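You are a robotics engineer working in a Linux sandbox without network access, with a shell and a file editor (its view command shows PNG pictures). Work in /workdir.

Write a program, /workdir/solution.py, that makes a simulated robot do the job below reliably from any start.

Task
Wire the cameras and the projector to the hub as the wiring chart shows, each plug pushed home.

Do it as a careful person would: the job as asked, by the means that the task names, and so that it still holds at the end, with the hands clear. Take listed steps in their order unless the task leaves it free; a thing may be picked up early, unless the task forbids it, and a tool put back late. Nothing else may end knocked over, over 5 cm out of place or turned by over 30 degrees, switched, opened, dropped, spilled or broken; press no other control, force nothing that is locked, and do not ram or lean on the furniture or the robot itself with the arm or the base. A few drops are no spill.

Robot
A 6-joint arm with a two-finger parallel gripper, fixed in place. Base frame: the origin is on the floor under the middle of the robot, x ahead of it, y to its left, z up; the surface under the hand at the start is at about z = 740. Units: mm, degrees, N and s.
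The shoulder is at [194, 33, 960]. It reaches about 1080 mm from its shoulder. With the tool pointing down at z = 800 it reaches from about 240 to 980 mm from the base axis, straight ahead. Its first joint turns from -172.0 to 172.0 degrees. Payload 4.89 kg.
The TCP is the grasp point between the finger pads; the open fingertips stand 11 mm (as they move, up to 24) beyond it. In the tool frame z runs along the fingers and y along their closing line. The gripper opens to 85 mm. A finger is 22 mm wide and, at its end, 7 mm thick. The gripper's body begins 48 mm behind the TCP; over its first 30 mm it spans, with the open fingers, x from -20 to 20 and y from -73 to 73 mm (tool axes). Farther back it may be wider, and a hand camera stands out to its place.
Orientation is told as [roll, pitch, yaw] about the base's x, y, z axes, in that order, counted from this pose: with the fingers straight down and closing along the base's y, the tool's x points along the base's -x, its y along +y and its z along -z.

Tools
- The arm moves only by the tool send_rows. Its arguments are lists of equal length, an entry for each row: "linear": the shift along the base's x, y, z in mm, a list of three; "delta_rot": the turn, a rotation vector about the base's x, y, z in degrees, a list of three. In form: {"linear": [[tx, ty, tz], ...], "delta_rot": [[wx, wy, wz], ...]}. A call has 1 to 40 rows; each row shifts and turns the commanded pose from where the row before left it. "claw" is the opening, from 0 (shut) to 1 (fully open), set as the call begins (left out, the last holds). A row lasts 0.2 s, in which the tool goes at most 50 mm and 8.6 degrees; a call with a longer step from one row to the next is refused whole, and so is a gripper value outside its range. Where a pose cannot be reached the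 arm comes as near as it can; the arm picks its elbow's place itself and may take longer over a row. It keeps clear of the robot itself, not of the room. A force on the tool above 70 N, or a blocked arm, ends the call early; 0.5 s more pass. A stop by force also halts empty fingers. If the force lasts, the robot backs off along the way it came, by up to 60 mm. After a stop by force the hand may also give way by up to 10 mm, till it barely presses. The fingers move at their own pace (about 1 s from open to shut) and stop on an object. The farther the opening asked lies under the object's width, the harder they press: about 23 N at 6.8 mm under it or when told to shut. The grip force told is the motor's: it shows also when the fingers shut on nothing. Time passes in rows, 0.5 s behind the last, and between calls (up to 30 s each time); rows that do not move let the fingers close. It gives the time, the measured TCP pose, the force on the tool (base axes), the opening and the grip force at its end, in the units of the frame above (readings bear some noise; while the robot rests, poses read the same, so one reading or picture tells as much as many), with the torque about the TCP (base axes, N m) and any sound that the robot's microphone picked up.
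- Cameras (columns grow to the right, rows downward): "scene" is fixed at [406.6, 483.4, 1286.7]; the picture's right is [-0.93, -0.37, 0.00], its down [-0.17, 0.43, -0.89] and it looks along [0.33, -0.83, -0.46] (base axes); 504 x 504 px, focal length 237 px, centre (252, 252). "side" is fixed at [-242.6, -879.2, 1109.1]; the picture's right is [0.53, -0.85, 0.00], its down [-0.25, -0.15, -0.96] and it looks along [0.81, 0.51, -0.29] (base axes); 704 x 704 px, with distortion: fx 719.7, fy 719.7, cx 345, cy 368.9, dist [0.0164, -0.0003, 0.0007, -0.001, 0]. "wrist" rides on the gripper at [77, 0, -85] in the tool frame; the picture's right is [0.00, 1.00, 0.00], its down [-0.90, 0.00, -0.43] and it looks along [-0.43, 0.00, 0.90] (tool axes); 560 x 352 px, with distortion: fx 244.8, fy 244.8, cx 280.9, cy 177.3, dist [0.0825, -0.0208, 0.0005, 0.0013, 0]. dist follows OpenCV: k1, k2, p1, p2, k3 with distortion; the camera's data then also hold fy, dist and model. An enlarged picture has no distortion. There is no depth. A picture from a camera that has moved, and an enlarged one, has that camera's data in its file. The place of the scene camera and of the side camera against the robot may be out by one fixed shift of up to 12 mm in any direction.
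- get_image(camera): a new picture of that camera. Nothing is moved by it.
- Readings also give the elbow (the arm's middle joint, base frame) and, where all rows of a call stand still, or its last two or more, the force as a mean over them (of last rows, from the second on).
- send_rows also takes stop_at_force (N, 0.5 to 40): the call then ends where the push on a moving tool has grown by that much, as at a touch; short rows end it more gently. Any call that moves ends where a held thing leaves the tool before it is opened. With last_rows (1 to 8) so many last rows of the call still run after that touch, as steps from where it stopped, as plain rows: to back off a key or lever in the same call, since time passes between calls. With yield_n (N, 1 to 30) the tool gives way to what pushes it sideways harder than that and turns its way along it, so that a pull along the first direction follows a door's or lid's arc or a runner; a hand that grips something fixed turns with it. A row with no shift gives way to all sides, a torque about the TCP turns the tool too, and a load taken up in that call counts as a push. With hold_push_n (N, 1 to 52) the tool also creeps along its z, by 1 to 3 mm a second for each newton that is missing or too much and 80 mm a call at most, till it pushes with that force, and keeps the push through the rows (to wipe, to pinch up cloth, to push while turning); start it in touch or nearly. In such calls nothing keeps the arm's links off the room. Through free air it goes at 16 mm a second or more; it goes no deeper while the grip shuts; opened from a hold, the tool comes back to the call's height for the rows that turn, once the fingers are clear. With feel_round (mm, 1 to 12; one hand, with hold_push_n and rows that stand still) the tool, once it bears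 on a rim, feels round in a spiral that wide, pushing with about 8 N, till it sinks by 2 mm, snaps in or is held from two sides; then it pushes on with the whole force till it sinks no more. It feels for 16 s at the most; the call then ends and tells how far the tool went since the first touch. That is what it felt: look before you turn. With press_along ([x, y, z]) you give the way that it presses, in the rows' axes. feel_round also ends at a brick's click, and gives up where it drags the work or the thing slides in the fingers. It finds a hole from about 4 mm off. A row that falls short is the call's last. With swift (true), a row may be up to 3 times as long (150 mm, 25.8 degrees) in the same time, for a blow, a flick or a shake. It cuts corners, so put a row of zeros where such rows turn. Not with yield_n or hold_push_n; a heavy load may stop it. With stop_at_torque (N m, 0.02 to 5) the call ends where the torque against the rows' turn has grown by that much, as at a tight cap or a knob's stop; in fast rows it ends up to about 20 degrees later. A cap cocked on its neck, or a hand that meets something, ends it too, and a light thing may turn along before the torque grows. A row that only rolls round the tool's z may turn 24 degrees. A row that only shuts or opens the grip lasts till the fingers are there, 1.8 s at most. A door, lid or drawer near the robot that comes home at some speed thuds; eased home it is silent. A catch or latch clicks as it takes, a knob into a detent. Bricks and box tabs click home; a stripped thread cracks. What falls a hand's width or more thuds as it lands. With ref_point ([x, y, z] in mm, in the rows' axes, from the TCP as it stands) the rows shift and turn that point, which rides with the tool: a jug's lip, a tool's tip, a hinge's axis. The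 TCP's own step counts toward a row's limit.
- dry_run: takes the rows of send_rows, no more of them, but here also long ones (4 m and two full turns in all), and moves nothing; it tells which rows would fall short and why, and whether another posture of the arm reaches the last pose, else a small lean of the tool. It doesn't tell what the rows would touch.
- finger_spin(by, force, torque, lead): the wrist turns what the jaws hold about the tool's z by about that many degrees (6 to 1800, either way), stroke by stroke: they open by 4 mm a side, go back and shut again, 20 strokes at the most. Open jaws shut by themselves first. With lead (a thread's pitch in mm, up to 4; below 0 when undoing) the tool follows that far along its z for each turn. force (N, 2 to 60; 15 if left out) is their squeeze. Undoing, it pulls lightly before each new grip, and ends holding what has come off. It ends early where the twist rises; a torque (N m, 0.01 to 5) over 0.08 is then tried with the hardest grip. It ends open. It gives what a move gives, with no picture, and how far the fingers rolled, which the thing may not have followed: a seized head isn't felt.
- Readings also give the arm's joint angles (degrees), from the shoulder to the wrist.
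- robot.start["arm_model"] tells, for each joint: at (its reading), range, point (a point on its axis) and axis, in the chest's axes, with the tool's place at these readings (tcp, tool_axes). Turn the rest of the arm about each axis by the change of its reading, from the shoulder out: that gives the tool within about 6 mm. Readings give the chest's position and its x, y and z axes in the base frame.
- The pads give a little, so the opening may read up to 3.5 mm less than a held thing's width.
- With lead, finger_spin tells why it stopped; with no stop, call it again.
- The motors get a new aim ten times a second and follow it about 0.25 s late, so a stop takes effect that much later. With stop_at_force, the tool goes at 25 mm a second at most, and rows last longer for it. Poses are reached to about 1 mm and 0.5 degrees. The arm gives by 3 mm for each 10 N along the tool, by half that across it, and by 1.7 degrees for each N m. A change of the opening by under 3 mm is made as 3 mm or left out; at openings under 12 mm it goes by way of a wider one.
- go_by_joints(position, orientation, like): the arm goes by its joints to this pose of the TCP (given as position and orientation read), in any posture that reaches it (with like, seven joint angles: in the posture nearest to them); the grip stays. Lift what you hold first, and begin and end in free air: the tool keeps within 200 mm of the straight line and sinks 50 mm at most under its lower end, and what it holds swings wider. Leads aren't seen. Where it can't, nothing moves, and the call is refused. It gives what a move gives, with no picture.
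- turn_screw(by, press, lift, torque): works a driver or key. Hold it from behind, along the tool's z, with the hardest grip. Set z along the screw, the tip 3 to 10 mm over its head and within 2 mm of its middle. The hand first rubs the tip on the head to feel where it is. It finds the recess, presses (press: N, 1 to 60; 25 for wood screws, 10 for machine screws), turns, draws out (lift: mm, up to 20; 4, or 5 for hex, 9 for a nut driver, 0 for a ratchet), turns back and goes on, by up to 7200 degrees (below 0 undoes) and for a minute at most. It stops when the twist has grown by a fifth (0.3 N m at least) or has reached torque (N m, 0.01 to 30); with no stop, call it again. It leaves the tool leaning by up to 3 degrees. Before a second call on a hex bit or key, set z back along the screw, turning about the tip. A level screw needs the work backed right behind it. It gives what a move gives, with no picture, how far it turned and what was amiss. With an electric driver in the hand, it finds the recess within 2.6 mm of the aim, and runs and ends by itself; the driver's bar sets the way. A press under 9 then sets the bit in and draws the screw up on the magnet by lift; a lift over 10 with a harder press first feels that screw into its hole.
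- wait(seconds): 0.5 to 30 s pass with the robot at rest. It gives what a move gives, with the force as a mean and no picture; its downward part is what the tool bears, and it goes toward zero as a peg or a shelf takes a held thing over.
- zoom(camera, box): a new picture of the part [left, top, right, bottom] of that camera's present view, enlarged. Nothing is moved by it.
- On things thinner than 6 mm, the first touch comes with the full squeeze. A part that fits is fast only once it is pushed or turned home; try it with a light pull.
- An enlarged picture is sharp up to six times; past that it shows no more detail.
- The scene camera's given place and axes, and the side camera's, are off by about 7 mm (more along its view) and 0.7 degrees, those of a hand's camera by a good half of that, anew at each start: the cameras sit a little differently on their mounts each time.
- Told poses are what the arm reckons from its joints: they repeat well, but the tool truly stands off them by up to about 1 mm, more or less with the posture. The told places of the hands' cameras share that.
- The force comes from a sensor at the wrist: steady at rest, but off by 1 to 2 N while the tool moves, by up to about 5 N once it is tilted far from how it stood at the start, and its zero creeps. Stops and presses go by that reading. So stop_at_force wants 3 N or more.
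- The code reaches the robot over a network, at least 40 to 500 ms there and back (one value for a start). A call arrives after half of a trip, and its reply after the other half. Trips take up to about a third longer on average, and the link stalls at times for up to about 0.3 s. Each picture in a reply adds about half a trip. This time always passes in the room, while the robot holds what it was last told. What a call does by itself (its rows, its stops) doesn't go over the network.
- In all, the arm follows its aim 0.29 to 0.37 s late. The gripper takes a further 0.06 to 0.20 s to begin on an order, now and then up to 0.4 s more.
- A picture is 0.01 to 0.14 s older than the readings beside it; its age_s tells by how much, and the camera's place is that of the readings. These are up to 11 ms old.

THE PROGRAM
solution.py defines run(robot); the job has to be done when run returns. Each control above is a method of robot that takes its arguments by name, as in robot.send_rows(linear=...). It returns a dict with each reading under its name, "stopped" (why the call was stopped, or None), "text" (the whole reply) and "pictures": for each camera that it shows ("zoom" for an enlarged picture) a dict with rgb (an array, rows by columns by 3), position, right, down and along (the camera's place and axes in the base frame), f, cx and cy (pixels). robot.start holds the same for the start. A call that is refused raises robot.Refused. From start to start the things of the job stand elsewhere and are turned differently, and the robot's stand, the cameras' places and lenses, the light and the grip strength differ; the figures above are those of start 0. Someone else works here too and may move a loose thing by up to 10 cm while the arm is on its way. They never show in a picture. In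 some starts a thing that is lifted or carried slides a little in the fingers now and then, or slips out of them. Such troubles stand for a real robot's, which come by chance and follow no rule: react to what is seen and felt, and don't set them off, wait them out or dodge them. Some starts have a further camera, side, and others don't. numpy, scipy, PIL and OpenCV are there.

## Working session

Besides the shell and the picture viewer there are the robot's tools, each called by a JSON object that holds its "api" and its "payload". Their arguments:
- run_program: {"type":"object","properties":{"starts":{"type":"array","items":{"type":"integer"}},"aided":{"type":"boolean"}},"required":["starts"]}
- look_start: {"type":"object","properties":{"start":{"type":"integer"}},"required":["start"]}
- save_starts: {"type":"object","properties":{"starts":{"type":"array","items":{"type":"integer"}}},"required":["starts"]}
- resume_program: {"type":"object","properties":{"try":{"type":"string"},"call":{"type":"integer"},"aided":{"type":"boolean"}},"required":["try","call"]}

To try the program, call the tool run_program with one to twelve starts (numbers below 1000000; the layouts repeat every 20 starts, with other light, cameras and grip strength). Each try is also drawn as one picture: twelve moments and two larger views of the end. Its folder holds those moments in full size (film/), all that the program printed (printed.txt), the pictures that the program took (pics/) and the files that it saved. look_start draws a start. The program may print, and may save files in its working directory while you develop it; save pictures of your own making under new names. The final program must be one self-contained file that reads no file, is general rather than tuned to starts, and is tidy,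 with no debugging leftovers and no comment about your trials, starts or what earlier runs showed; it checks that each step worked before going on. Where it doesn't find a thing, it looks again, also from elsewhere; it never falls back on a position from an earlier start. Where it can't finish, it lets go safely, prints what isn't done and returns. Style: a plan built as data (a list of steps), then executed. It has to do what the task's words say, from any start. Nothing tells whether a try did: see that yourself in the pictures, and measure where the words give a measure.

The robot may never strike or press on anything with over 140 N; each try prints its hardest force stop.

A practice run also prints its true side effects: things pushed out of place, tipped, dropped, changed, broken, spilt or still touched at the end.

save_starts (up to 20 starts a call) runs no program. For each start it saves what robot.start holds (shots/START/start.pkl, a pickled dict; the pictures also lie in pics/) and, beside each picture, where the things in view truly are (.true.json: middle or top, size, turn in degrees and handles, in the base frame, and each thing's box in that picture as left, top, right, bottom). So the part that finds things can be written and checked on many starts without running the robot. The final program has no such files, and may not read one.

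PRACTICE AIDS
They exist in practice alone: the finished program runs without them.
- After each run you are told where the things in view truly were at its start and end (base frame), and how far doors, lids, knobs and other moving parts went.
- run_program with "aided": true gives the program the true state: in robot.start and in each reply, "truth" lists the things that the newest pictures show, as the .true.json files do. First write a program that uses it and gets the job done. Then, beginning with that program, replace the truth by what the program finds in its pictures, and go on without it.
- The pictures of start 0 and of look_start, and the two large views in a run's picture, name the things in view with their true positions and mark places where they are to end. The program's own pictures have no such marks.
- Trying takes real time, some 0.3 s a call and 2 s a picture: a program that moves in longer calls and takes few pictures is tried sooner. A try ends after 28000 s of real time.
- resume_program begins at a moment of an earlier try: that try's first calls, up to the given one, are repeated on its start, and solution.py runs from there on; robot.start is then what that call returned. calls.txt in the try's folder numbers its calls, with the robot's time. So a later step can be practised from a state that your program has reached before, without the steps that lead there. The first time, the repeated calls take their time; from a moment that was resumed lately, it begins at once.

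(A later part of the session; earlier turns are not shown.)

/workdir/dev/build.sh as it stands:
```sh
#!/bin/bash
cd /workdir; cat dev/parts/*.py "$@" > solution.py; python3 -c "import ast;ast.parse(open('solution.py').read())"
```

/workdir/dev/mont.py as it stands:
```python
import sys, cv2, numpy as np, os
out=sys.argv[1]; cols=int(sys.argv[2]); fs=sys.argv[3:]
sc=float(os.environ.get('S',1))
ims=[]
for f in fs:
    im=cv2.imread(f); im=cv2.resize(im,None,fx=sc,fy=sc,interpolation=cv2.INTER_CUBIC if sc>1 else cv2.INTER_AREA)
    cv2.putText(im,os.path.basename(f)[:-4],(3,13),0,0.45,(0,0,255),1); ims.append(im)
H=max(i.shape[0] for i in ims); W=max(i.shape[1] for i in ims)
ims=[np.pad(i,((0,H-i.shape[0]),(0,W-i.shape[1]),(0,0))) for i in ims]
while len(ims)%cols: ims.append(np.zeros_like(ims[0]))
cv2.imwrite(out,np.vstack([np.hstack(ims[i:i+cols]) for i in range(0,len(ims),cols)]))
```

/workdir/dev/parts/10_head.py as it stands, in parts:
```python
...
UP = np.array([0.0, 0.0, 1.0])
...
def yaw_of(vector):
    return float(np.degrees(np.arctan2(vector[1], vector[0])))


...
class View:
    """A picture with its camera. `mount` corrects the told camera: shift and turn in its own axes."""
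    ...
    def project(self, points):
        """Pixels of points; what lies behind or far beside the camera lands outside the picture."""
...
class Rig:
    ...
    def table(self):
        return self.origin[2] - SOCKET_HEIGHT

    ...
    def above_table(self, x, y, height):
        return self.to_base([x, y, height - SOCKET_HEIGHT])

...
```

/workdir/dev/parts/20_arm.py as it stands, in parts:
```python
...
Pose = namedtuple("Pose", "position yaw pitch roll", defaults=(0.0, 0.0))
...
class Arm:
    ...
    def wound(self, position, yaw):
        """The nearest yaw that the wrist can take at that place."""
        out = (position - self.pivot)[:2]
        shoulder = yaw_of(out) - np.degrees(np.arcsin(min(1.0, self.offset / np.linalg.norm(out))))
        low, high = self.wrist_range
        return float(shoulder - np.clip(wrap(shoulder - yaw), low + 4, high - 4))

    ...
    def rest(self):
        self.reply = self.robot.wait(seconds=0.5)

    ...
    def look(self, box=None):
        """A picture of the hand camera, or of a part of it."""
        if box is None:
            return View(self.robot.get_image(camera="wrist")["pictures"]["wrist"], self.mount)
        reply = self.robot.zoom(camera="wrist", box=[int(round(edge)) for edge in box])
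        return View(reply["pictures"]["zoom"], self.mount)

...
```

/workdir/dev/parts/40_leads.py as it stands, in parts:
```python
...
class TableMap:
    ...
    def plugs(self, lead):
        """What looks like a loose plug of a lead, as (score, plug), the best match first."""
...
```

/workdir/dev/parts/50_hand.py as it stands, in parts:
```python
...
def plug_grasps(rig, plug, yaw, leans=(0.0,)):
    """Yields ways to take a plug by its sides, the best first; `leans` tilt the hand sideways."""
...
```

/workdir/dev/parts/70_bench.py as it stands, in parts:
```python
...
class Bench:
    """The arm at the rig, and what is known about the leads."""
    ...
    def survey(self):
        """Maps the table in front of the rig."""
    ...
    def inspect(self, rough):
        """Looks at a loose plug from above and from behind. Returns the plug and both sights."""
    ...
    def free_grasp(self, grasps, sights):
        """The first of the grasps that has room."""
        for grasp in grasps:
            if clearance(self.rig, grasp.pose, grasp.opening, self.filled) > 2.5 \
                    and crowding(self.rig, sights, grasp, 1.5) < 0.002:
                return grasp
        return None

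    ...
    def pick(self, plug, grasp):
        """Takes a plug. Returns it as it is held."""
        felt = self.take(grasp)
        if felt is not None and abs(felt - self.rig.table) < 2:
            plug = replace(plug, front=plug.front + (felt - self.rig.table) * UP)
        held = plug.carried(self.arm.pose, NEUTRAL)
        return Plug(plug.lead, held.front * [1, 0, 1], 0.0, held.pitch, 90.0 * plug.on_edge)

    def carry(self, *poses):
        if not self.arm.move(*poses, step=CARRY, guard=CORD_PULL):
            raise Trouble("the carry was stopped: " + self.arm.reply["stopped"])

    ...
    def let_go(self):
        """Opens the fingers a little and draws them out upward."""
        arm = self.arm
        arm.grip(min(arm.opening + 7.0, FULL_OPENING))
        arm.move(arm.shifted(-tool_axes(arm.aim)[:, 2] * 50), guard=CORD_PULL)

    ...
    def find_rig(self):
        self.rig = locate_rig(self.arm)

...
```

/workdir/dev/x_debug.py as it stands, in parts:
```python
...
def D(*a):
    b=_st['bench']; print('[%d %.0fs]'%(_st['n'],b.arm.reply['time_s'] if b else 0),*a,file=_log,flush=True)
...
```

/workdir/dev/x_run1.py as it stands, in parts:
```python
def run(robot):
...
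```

View /workdir/pics/m.png

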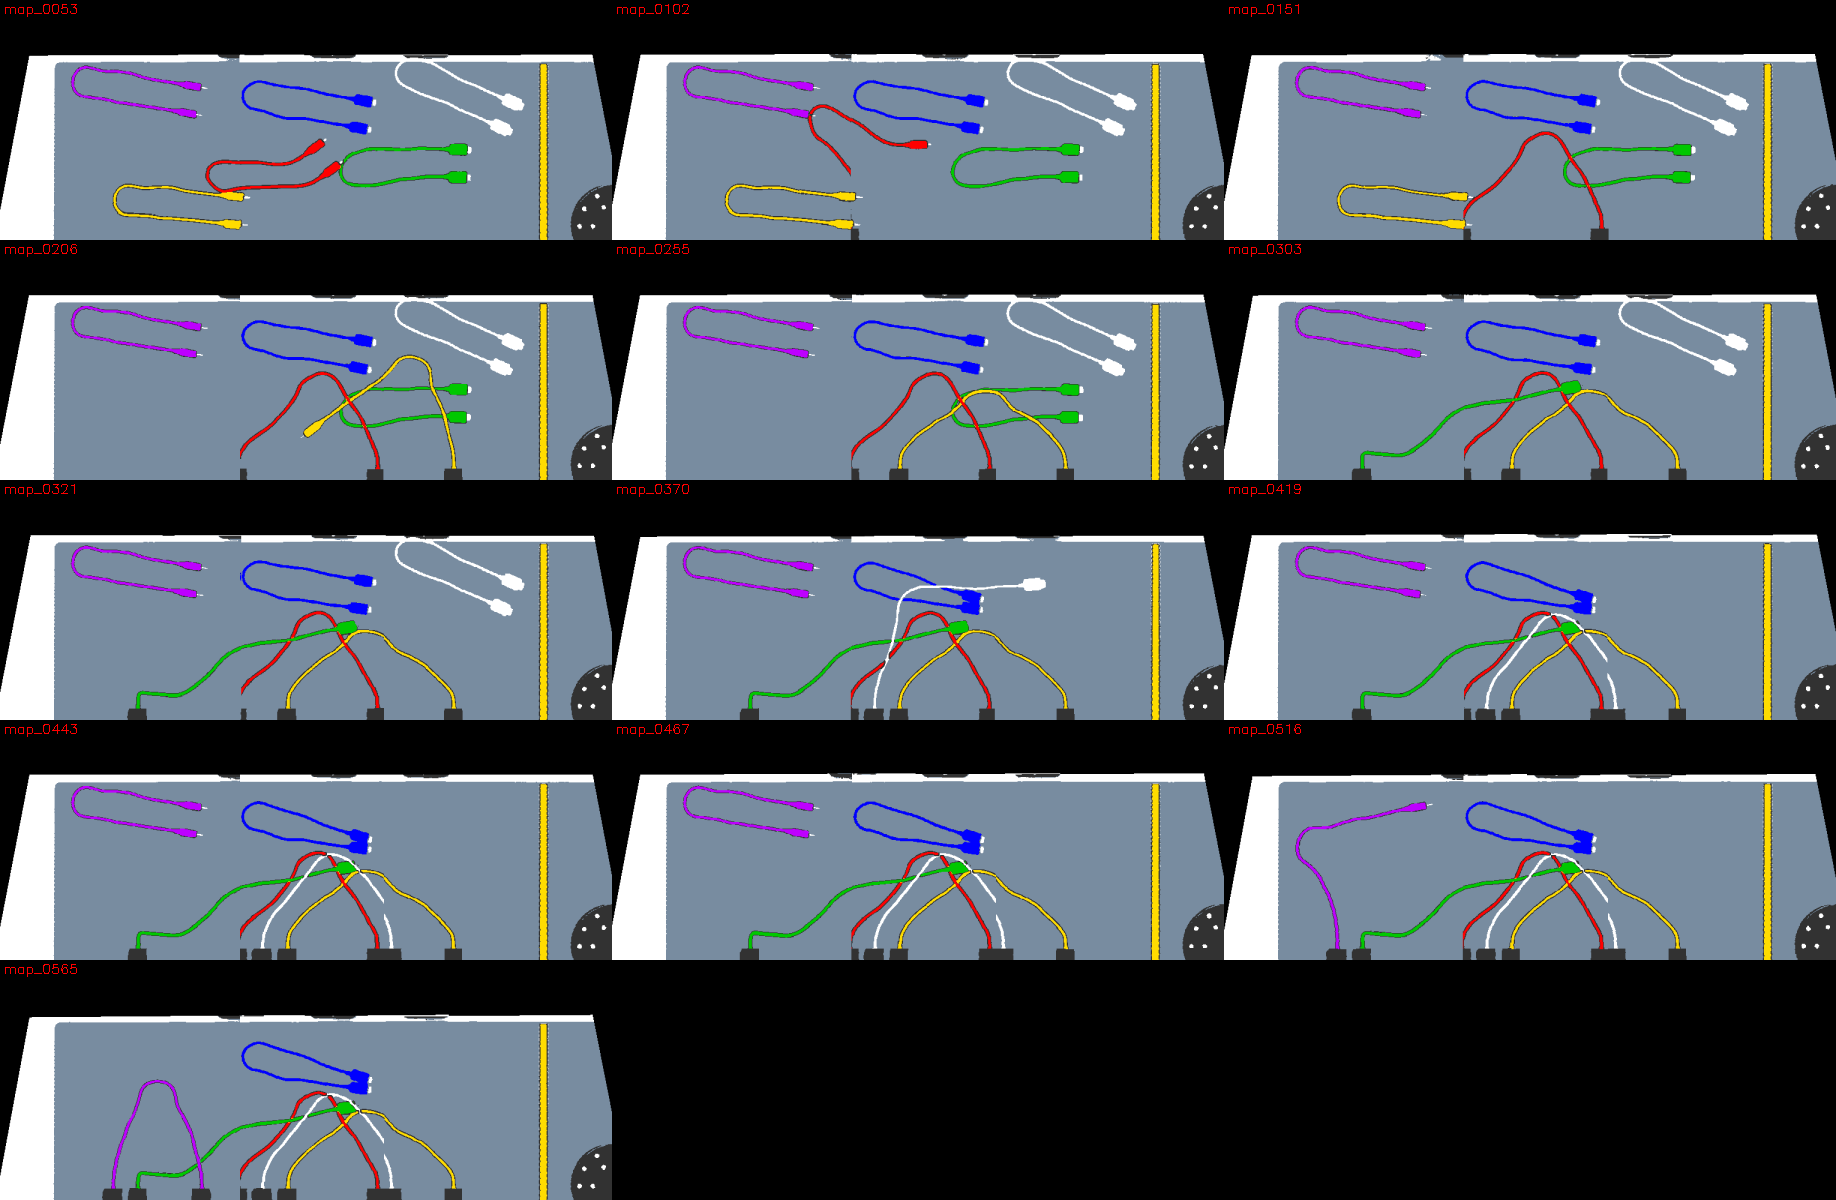

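View /workdir/pics/m2.png

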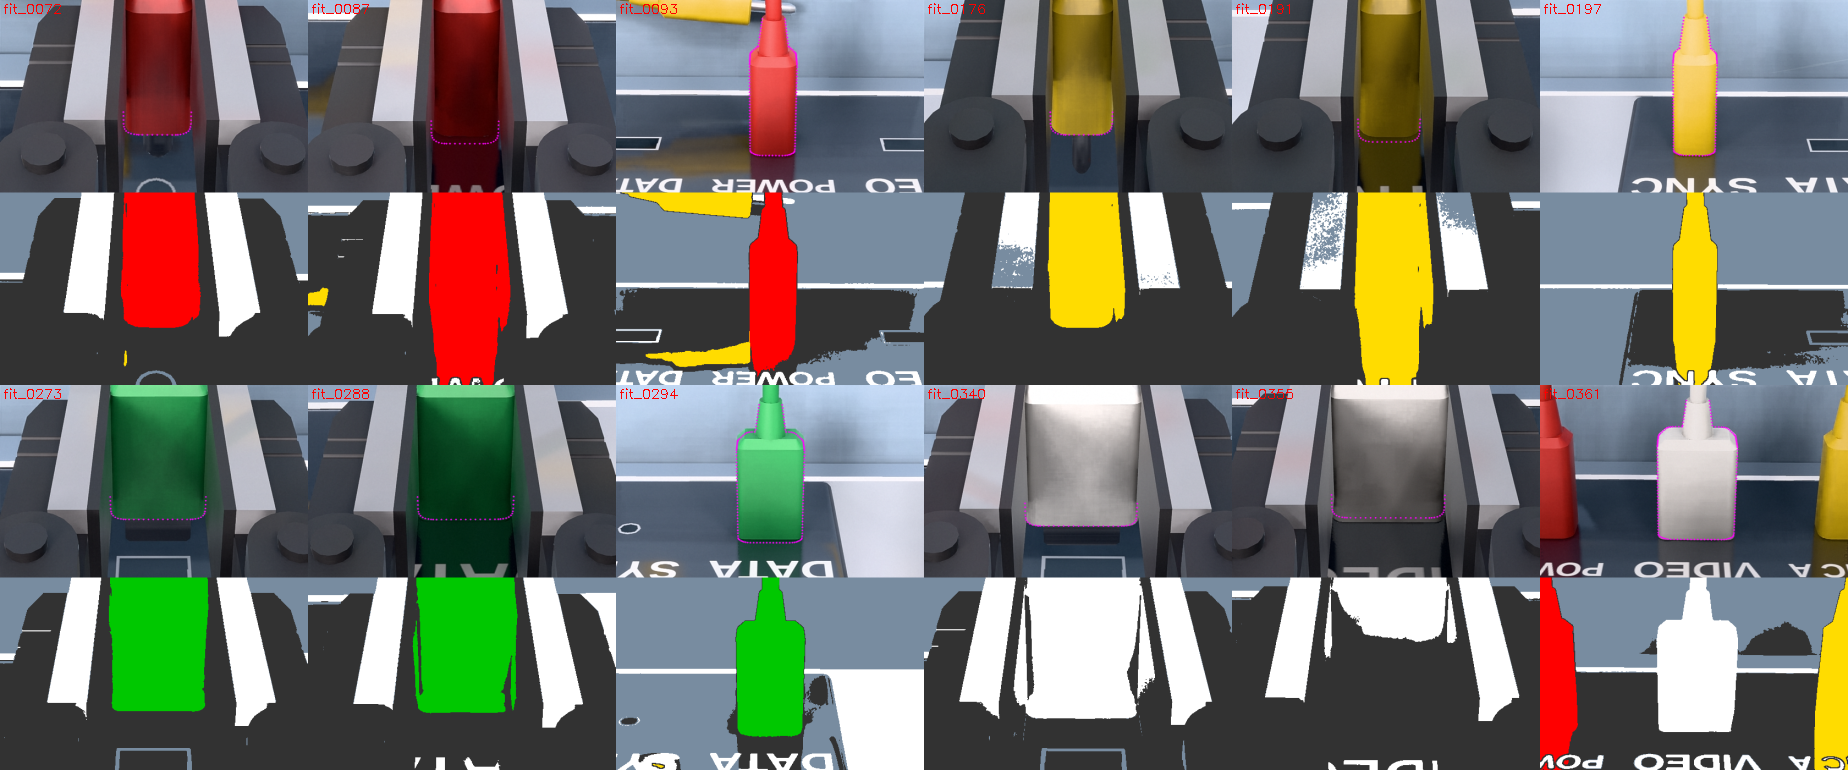

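```bash
cd /workdir && cat > dev/maps.py <<'EOF'
import sys,glob,cv2,numpy as np,os
# maps.py run [run...] -> pics/m.png
ims=[]
sc=float(os.environ.get('S',0.45)); cols=int(os.environ.get('C',5))
for r in sys.argv[1:]:
    fs=sorted(glob.glob('/workdir/runs/%s/map_*.png'%r))
    sel=os.environ.get('N')
    if sel: a,b=sel.split(':'); fs=fs[int(a) if a else None:int(b) if b else None]
    row=[]
    for f in fs:
        im=cv2.imread(f)[60:,60:950]; im=cv2.resize(im,None,fx=sc,fy=sc,interpolation=cv2.INTER_AREA)
        cv2.putText(im,r.split('start')[1]+':'+os.path.basename(f)[4:-4],(3,im.shape[0]-4),0,0.45,(0,0,255),1); row.append(np.pad(im,((0,2),(0,2),(0,0))))
    if not os.environ.get('PACK'):
        while len(row)%cols: row.append(np.zeros_like(row[0]))
    ims+=row
while len(ims)%cols: ims.append(np.zeros_like(ims[0]))
cv2.imwrite('/workdir/pics/m.png',np.vstack([np.hstack(ims[i:i+cols]) for i in range(0,len(ims),cols)]))
EOF
python3 dev/maps.py 010_start4 010_start2 010_start9; grep -h -E "felt|TROUBLE|gap|TEXT" runs/010_start{4,2,9}/log.txt | awk '{$1="";$2="";print}' | cut -c1-60 | tr '\n' ';' | sed 's/  / /g; s/TEXT heard: //g; s/take //g' | cut -c1-3500
```

```text
 felt 0.26 w 11.9; snap; gap HUB POWER -0.39; felt 0.48 w 11.9; snap; gap PROJECTOR POWER -0.3; felt 0.17 w 11.2; snap; gap CAMERA A SYNC -0.57; felt 0.16 w 10.8; snap; gap HUB SYNC A -0.52; felt -0.18 w 16.8; bring TROUBLE the carry was stopped: stopped in row 17: th; felt -0.09 w 19.9; snap; gap HUB VIDEO -0.51; felt -0.21 w 19.9; snap; gap PROJECTOR VIDEO -0.24; felt 0.37 w 10.8; snap; gap CAMERA B SYNC -0.32; felt 0.38 w 11.2; snap; gap HUB SYNC B -1.05; felt -0.13 w 12.0; snap; gap HUB POWER -0.61; felt -0.12 w 12.5; snap; gap PROJECTOR POWER -0.83; felt -0.32 w 10.9; snap; gap HUB SYNC A -0.45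; felt -0.31 w 16.8; snap; gap CAMERA B DATA -0.49; felt None w 20.0; snap; gap HUB VIDEO -0.35; felt -0.75 w 20.0; snap; gap PROJECTOR VIDEO -0.42; felt -0.22 w 17.3; snap; gap HUB DATA A -0.17; felt -0.08 w 10.9; snap; gap CAMERA B SYNC -0.73; felt -0.0 w 11.2; snap; gap HUB SYNC B -0.8; felt 0.36 w 12.1; snap; gap PROJECTOR POWER -0.3; felt 0.4 w 10.9; snap; gap HUB SYNC A -0.55; felt -0.07 w 16.8; snap; gap HUB DATA B -0.37; felt None w 19.9; snap; gap HUB VIDEO -0.62; felt 0.32 w 16.8; snap; gap HUB DATA A -0.37; felt 0.07 w 16.8; snap; gap CAMERA A DATA -0.02; felt 0.37 w 10.9; snap; gap CAMERA B SYNC -0.7; felt 0.43 w 11.3; snap; gap HUB SYNC B -1.5;
```

View /workdir/pics/m.png

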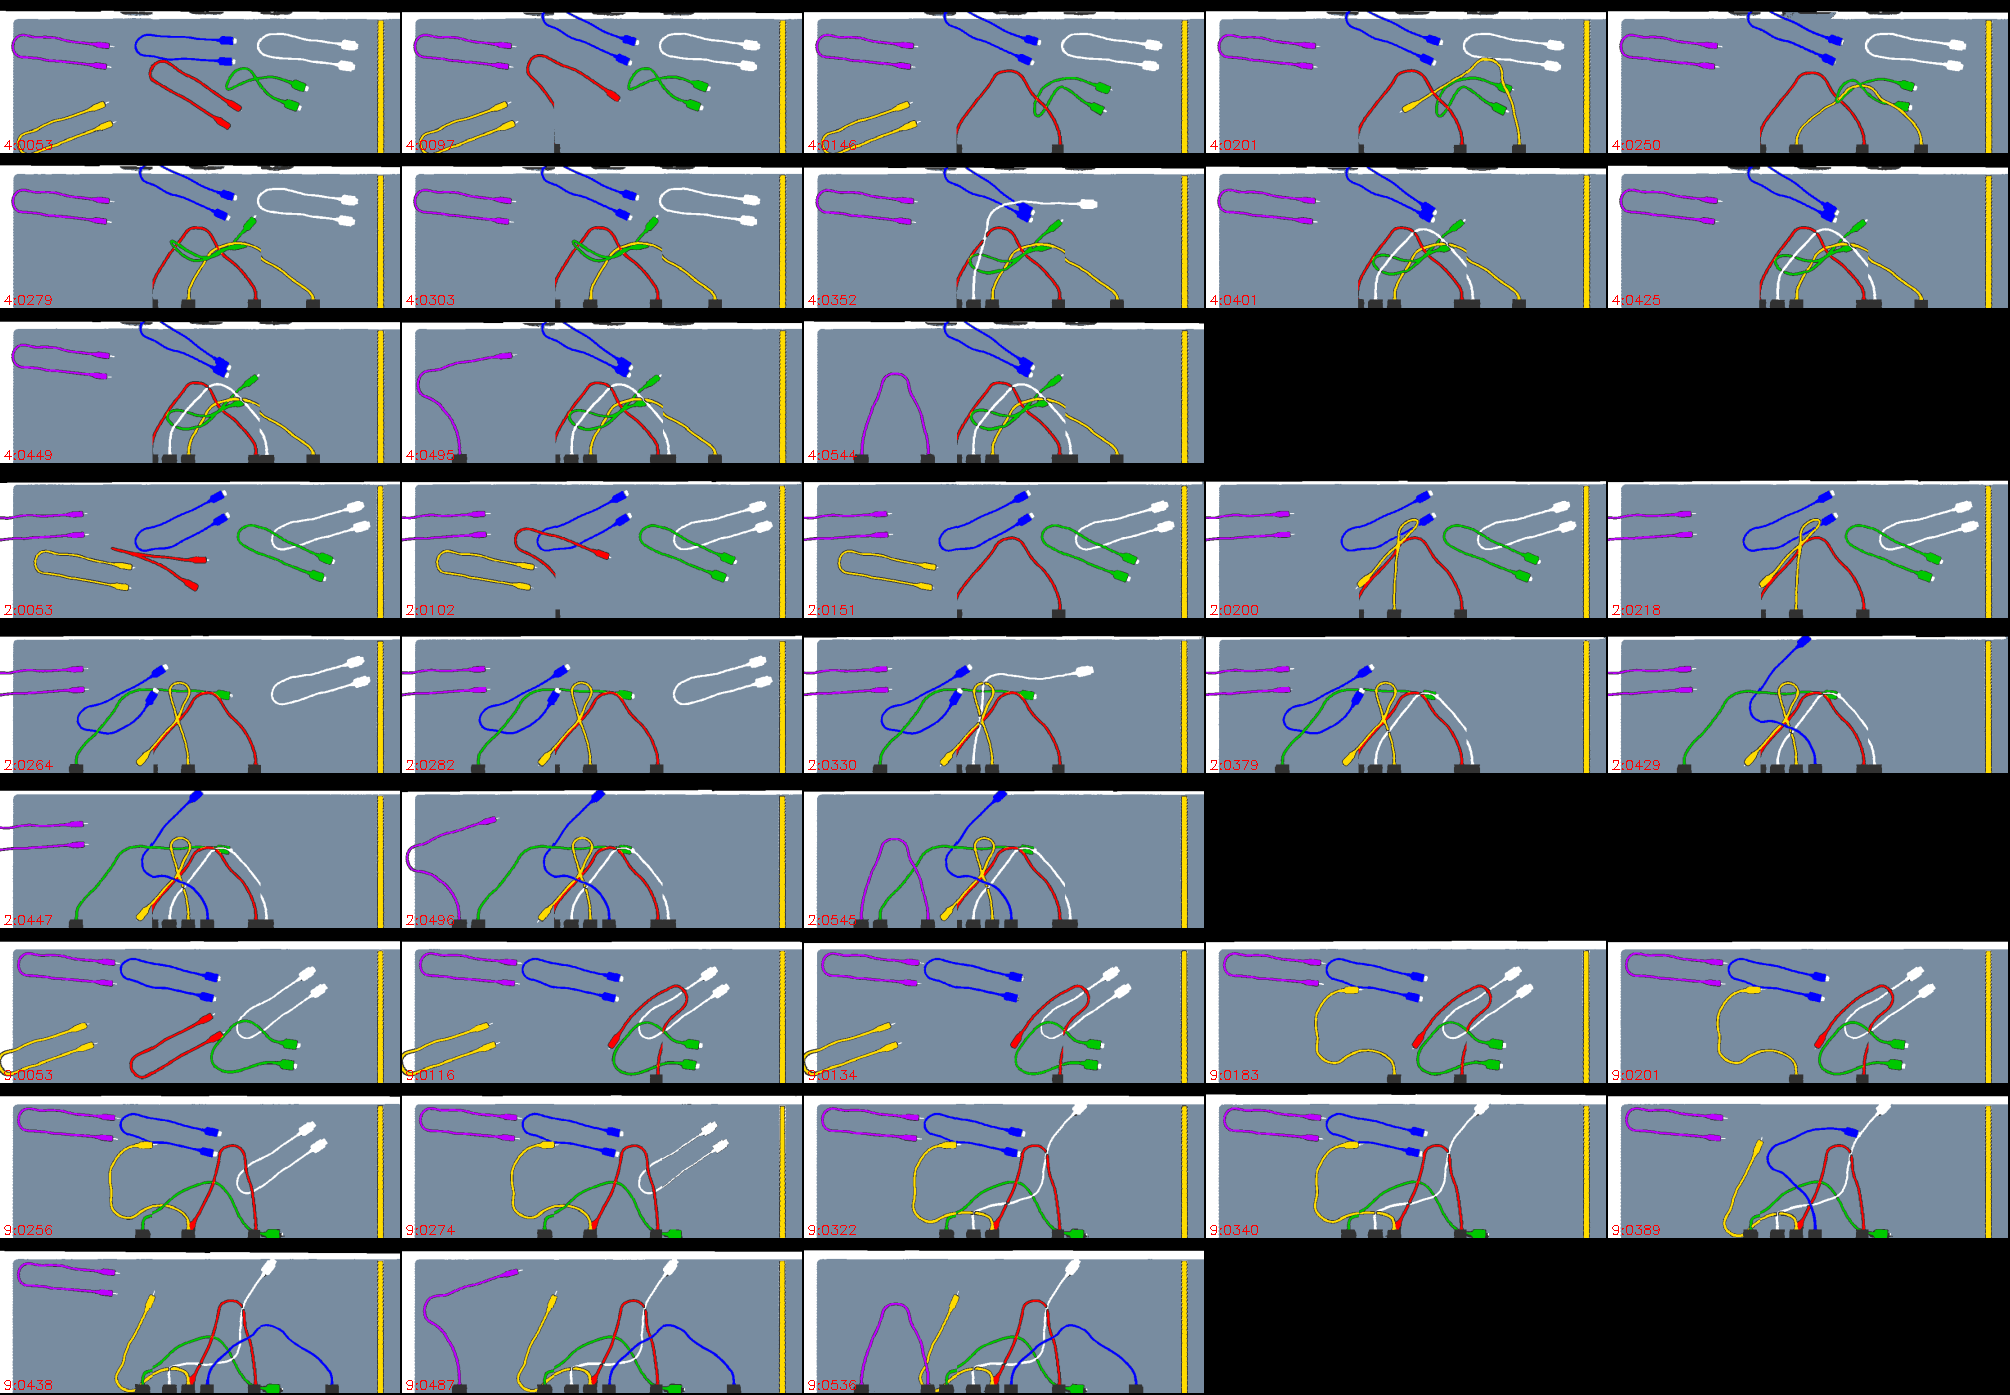

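```bash
cd /workdir && cat > dev/x_hang.py <<'EOF'
def run(robot):
    b=Bench(robot); b.find_rig(); arm=b.arm; rig=b.rig
    cam='side' if 'side' in robot.start['pictures'] else 'scene'
    C=View(robot.start['pictures'][cam])
    def shot(c,w=700):
        u=C.project(c); h=C.focal[0]*w/np.linalg.norm(c-C.origin)/2
        u=np.clip(u,h,C.size-h)
        robot.zoom(camera=cam,box=[int(x) for x in (*(u-h),*(u+h))])
    for lead,land,end in (('green',(-130,520),(-130,250)),('blue',(-230,-10),(-230,250)),('white',(-230,560),(-200,330))):
        b.survey()
        for s,rough in b.table.plugs(lead)[:2]:
            plug,sights=b.inspect(rough)
            g=b.free_grasp(plug_grasps(rig,plug,arm.wound(plug.middle,plug.yaw)),sights)
            if g: break
        if not g: continue
        b.pick(plug,g); p=arm.aim.position.copy()
        for h in (150,300,400,500):
            b.carry(arm.aim._replace(position=np.r_[p[:2],rig.table+h])); arm.rest(); shot(np.r_[p[:2],rig.table+260]); D('h',h,arm.force)
        way=rig.yaw+yaw_of(np.subtract(end,land))
        P=rig.above_table(*land,500); yaw=arm.wound(P,way)
        b.carry(Pose(P,yaw)); arm.rest(); shot(P-240*UP); arm.look()
        E=rig.above_table(*end,60)
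        b.carry(Pose(P-100*UP,yaw)); shot(P-240*UP)
        b.carry(Pose((P+E)/2+(E-P)*[0.1,0.1,0]-10*UP,yaw)); shot(P-240*UP)
        b.carry(Pose(E,yaw),Pose(E-33*UP,yaw)); shot(P-240*UP)
        b.let_go()
    b.survey()
EOF
dev/build.sh dev/x_debug.py dev/x_hang.py; for i in $(seq 0 19); do ls shots/$i/pics | grep -q side && echo -n "$i "; done
```

```text
0 1 2 3 4 5 6 7 8 9 10 11 12 13 14 15 16 17 18 19 
```

{"api": "run_program", "payload": {"starts": [0,2]}}

```text
start 0: the program crashed; ended at 153 s after 90 calls; force stops 0; side effects: rw red b is still touched; rw green a is still touched; picture: runs/011_start0/film.png
truly, at the start (base frame, mm): blue lead middle [397.0, -511.0, 743.0]; blue plug middle [408.0, -395.0, 745.0], turned -16.0 degrees; blue plug middle [452.0, -408.0, 745.0], turned -16.0 degrees; yellow lead middle [264.0, -729.0, 743.0]; yellow plug middle [342.0, -640.0, 745.0], turned -53.0 degrees; yellow plug middle [377.0, -681.0, 745.0], turned -59.0 degrees; white lead middle [616.0, -237.0, 743.0]; white plug middle [667.0, -132.0, 746.0], turned -37.0 degrees; white plug middle [704.0, -160.0, 746.0], turned -37.0 degrees; red lead middle [459.0, -445.0, 747.0]; red plug middle [545.0, -366.0, 746.0], turned -59.0 degrees; red plug middle [568.0, -405.0, 746.0], turned -59.0 degrees; green lead middle [681.0, -313.0, 743.0]; green plug middle [744.0, -215.0, 745.0], turned -44.0 degrees; green plug middle [777.0, -246.0, 745.0], turned -44.0 degrees; purple lead middle [291.0, -647.0, 743.0]
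truly, at the end (base frame, mm): blue lead middle [397.0, -511.0, 743.0]; blue plug middle [408.0, -395.0, 745.0], turned -16.0 degrees; blue plug middle [452.0, -408.0, 745.0], turned -16.0 degrees; yellow lead middle [264.0, -729.0, 743.0]; yellow plug middle [342.0, -640.0, 745.0], turned -53.0 degrees; yellow plug middle [377.0, -681.0, 745.0], turned -59.0 degrees; white lead middle [616.0, -237.0, 743.0]; white plug middle [667.0, -132.0, 746.0], turned -37.0 degrees; white plug middle [704.0, -160.0, 746.0], turned -37.0 degrees; red lead middle [459.0, -445.0, 747.0]; red plug middle [545.0, -366.0, 746.0], turned -59.0 degrees; red plug middle [568.0, -405.0, 746.0], turned -59.0 degrees; green lead middle [702.0, -319.0, 744.0]; green plug middle [553.0, -393.0, 757.0], turned 135.0 degrees; green plug middle [766.0, -163.0, 745.0], turned -15.0 degrees; purple lead middle [291.0, -647.0, 743.0]
Traceback (most recent call last):
  File "solution.py", line 1177, in run
    b.carry(Pose(E,yaw),Pose(E-33*UP,yaw)); shot(P-240*UP)
    ~~~~~~~^^^^^^^^^^^^^^^^^^^^^^^^^^^^^^^
  File "solution.py", line 989, in carry
    raise Trouble("the carry was stopped: " + self.arm.reply["stopped"])
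<run_path>.Trouble: the carry was stopped: stopped in row 14: the force on the tool changed by as much as was asked; the commanded pose now lies on the row's line, as far along as the tool got

start 2: the program ran to its end; ended at 256 s after 145 calls; force stops 0; side effects: none; picture: runs/011_start2/film.png
truly, at the start (base frame, mm): blue lead middle [446.0, -477.0, 743.0]; blue plug middle [463.0, -355.0, 745.0], turned -17.0 degrees; blue plug middle [504.0, -385.0, 745.0], turned -14.0 degrees; yellow lead middle [346.0, -692.0, 743.0]; yellow plug middle [429.0, -606.0, 745.0], turned -55.0 degrees; yellow plug middle [456.0, -644.0, 745.0], turned -55.0 degrees; white lead middle [659.0, -265.0, 743.0]; white plug middle [695.0, -155.0, 746.0], turned -28.0 degrees; white plug middle [735.0, -176.0, 746.0], turned -28.0 degrees; red lead middle [450.0, -559.0, 756.0]; red plug middle [535.0, -481.0, 746.0], turned 169.0 degrees; red plug middle [562.0, -533.0, 746.0], turned -49.0 degrees; green lead middle [631.0, -343.0, 744.0]; green plug middle [730.0, -280.0, 746.0], turned -68.0 degrees; green plug middle [744.0, -321.0, 745.0], turned -65.0 degrees; purple lead middle [209.0, -703.0, 742.0]
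truly, at the end (base frame, mm): blue lead middle [446.0, -477.0, 743.0]; blue plug middle [463.0, -355.0, 745.0], turned -17.0 degrees; blue plug middle [504.0, -385.0, 745.0], turned -14.0 degrees; yellow lead middle [346.0, -692.0, 743.0]; yellow plug middle [429.0, -606.0, 745.0], turned -55.0 degrees; yellow plug middle [456.0, -644.0, 745.0], turned -55.0 degrees; white lead middle [659.0, -265.0, 743.0]; white plug middle [695.0, -155.0, 746.0], turned -28.0 degrees; white plug middle [735.0, -176.0, 746.0], turned -28.0 degrees; red lead middle [450.0, -559.0, 756.0]; red plug middle [535.0, -481.0, 746.0], turned 169.0 degrees; red plug middle [562.0, -533.0, 746.0], turned -49.0 degrees; green lead middle [685.0, -335.0, 752.0]; green plug middle [568.0, -416.0, 749.0], turned -39.0 degrees; green plug middle [773.0, -213.0, 745.0], turned 138.0 degrees; purple lead middle [209.0, -703.0, 742.0]
```

```bash
cd /workdir && cat runs/011_start2/log.txt | cut -c1-150 | head -60; ls runs/011_start2/pics/*.png | tr '\n' ' '; python3 - <<'EOF'
import glob,cv2,subprocess
fs=[f for f in sorted(glob.glob('runs/011_start2/pics/*zoom.png')) if cv2.imread(f).shape[0]>600][:8]+[f for f in sorted(glob.glob('runs/011_start0/pics/*zoom.png')) if cv2.imread(f).shape[0]>600][:8]
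print(len(fs)); subprocess.run(['python3','dev/mont.py','pics/m.png','4']+fs,env={'S':'0.55','PATH':'/usr/bin:/usr/local/bin'})
EOF
```

```text
[44 63s] find_rig [504.1, -695.2, 785.3] -45.06 [-0.98, 2.35, 6.88, 0.13, -0.36, -0.08]
[53 74s] survey 
     fit green([-133.3, 453.4, 6.7] y67 p1.9 r1.6) 1.00
[59 85s] inspect green([-133.3, 453.4, 5.5] y67 p0.0 r0.0)
[59 85s] free_grasp [-134.2, 451.1, 24.7] y67 p0 r0 open 27
     . 65 send [-134.03, 450.69, 23.57] [-0.1, 0.0, 67.1] F [0.6, 0.2, 0.9] w 26.9 stopped in row 9: the force on the tool changed by as much as was a
[69 102s] take felt -0.48 w 17.3
[69 102s] pick green([16.82, 0.0, -19.58] y0.0 p0.1 r0.0)
[71 110s] h 150 [ 0.6  0.4 -0.7]
[73 118s] h 300 [ 0.3 -0.3 -0.4]
[75 125s] h 400 [ 1.   0.  -0.6]
[77 132s] h 500 [ 0.9  0.  -0.5]
[95 187s] survey 
     fit blue([-219.5, 220.1, 5.5] y122 p-1.4 r1.7) 1.00
[101 198s] inspect blue([-219.5, 220.1, 5.5] y122 p0.0 r0.0)
[101 198s] free_grasp None
     fit blue([-269.8, 212.6, 5.0] y118 p-1.0 r2.0) 1.00
[107 205s] inspect blue([-269.8, 212.6, 5.5] y118 p0.0 r0.0)
[107 205s] free_grasp None
[116 220s] survey 
     fit white([-247.7, 517.5, 6.2] y107 p1.1 r2.2) 0.85
     fit white([-247.1, 517.7, 10.0] y107 p-1.1 r59.2) 0.71
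     fit white([-247.7, 517.6, 8.3] y108 p0.8 r16.0) 0.82
     fit white([-247.6, 517.6, 8.9] y107 p-1.7 r-37.4) 0.77
     fit white([-247.7, 517.5, 6.3] y107 p1.2 r2.2) 0.85
     fit white([-247.0, 517.7, 10.3] y106 p-1.2 r59.3) 0.71
     fit white([-247.6, 517.6, 8.6] y108 p1.4 r16.1) 0.82
     fit white([-247.5, 517.6, 9.1] y107 p-1.7 r-37.4) 0.77
     fit white([-247.3, 517.7, 9.0] y107 p-1.5 r6.9) 0.78
     fit white([-246.6, 517.8, 12.7] y106 p-0.8 r60.4) 0.70
     fit white([-247.5, 517.5, 8.8] y108 p2.0 r16.0) 0.81
     fit white([-247.5, 517.6, 9.4] y107 p-1.5 r-37.2) 0.77
     fit white([-246.4, 518.6, 15.7] y105 p-9.1 r9.5) 0.58
     fit white([-245.6, 518.3, 20.0] y107 p3.0 r61.9) 0.50
     fit white([-246.9, 517.9, 11.9] y106 p-4.1 r8.6) 0.72
     fit white([-246.3, 518.1, 16.9] y108 p1.3 r-42.7) 0.58
     fit white([-243.2, 520.4, 35.9] y104 p-9.6 r12.8) 0.19
     fit white([-242.0, 521.0, 45.7] y109 p4.5 r79.3) 0.34
     fit white([-243.0, 520.4, 36.1] y103 p-11.8 r12.5) 0.26
     fit white([-242.3, 520.9, 48.2] y106 p2.8 r-62.1) 0.34
[122 231s] inspect white([-247.7, 517.5, 6.0] y107 p0.0 r0.0)
[122 231s] free_grasp None
     fit white([-203.8, 531.3, 7.3] y107 p0.3 r3.3) 0.85
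[128 241s] inspect white([-203.8, 531.3, 6.0] y107 p0.0 r0.0)
[128 241s] free_grasp None
[137 256s] survey 
runs/011_start2/pics/000_scene.png runs/011_start2/pics/000_side.png runs/011_start2/pics/000_wrist.png runs/011_start2/pics/002_wrist.png runs/011_start2/pics/005_wrist.png runs/011_start2/pics/008_zoom.png runs/011_start2/pics/014_zoom.png runs/011_start2/pics/019_zoom.png runs/011_start2/pics/024_zoom.png runs/011_start2/pics/029_zoom.png runs/011_start2/pics/033_zoom.png runs/011_start2/pics/038_zoom.png runs/011_start2/pics/043_zoom.png runs/011_start2/pics/048_zoom.png runs/011_start2/pics/053_zoom.png runs/011_start2/pics/058_zoom.png runs/011_start2/pics/062_zoom.png runs/011_start2/pics/066_zoom.png runs/011_start2/pics/070_zoom.png runs/011_start2/pics/073_zoom.png runs/011_start2/pics/090_zoom.png runs/011_start2/pics/094_zoom.png runs/011_start2/pics/098_zoom.png runs/011_start2/pics/102_zoom.png runs/011_start2/pics/106_zoom.png runs/011_start2/pics/107_wrist.png runs/011_start2/pics/109_zoom.png runs/011_start2/pics/112_zoom.png runs/011_start2/pics/115_zoom.png runs/011_start2/pics/122_zoom.png runs/011_start2/pics/125_zoom.png runs/011_start2/pics/129_zoom.png runs/011_start2/pics/132_zoom.png runs/011_start2/pics/136_zoom.png runs/011_start2/pics/139_zoom.png runs/011_start2/pics/142_zoom.png runs/011_start2/pics/146_zoom.png runs/011_start2/pics/149_zoom.png runs/011_start2/pics/152_zoom.png runs/011_start2/pics/156_zoom.png runs/011_start2/pics/159_zoom.png runs/011_start2/pics/162_zoom.png runs/011_start2/pics/166_zoom.png runs/011_start2/pics/169_zoom.png runs/011_start2/pics/172_zoom.png runs/011_start2/pics/176_zoom.png 15Traceback (most recent call last):
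  File "<stdin>", line 3, in <module>
    with Popen(*popenargs, **kwargs) as process:
         ~~~~~^^^^^^^^^^^^^^^^^^^^^^
    self._execute_child(args, executable, preexec_fn, close_fds,
    ~~~~~~~~~~~~~~~~~~~^^^^^^^^^^^^^^^^^^^^^^^^^^^^^^^^^^^^^^^^^
                        pass_fds, cwd, env,
                        ^^^^^^^^^^^^^^^^^^^
    ...<5 lines>...
                        gid, gids, uid, umask,
                        ^^^^^^^^^^^^^^^^^^^^^^
                        start_new_session, process_group)
                        ^^^^^^^^^^^^^^^^^^^^^^^^^^^^^^^^^
    raise child_exception_type(errno_num, err_msg, err_filename)
FileNotFoundError: [Errno 2] No such file or directory: 'python3'
```

View /workdir/pics/m.png

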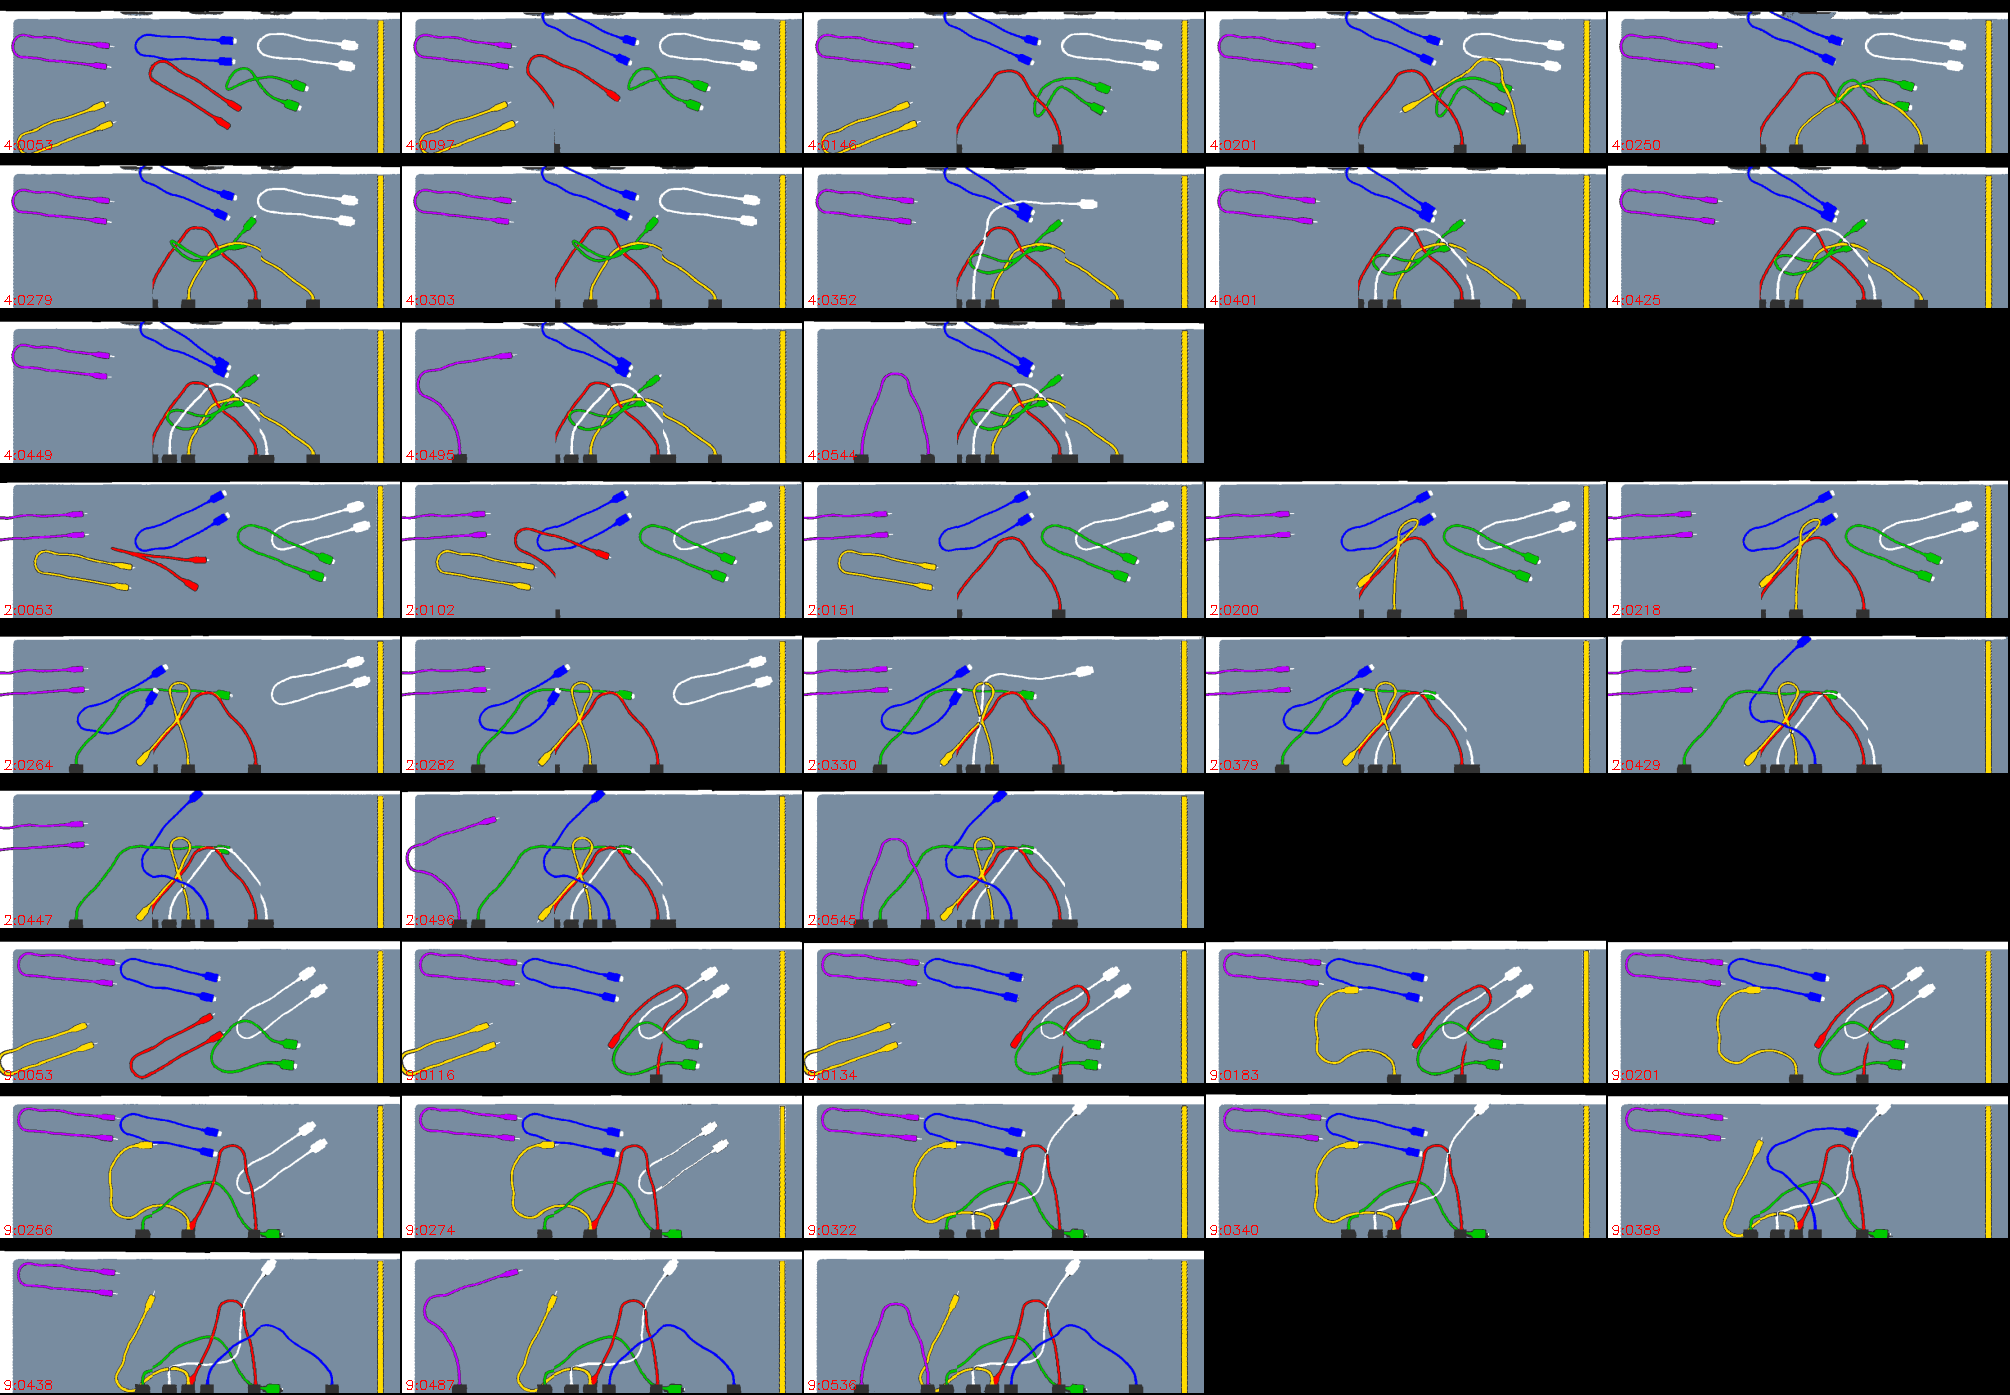

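```bash
cd /workdir/runs/011_start2/pics && S=0.55 python3 /workdir/dev/mont.py /workdir/pics/m.png 4 090_zoom.png 094_zoom.png 098_zoom.png 102_zoom.png 106_zoom.png 109_zoom.png 112_zoom.png 115_zoom.png 107_wrist.png 136_zoom.png 139_zoom.png 159_zoom.png
```

```text
(no output)
```

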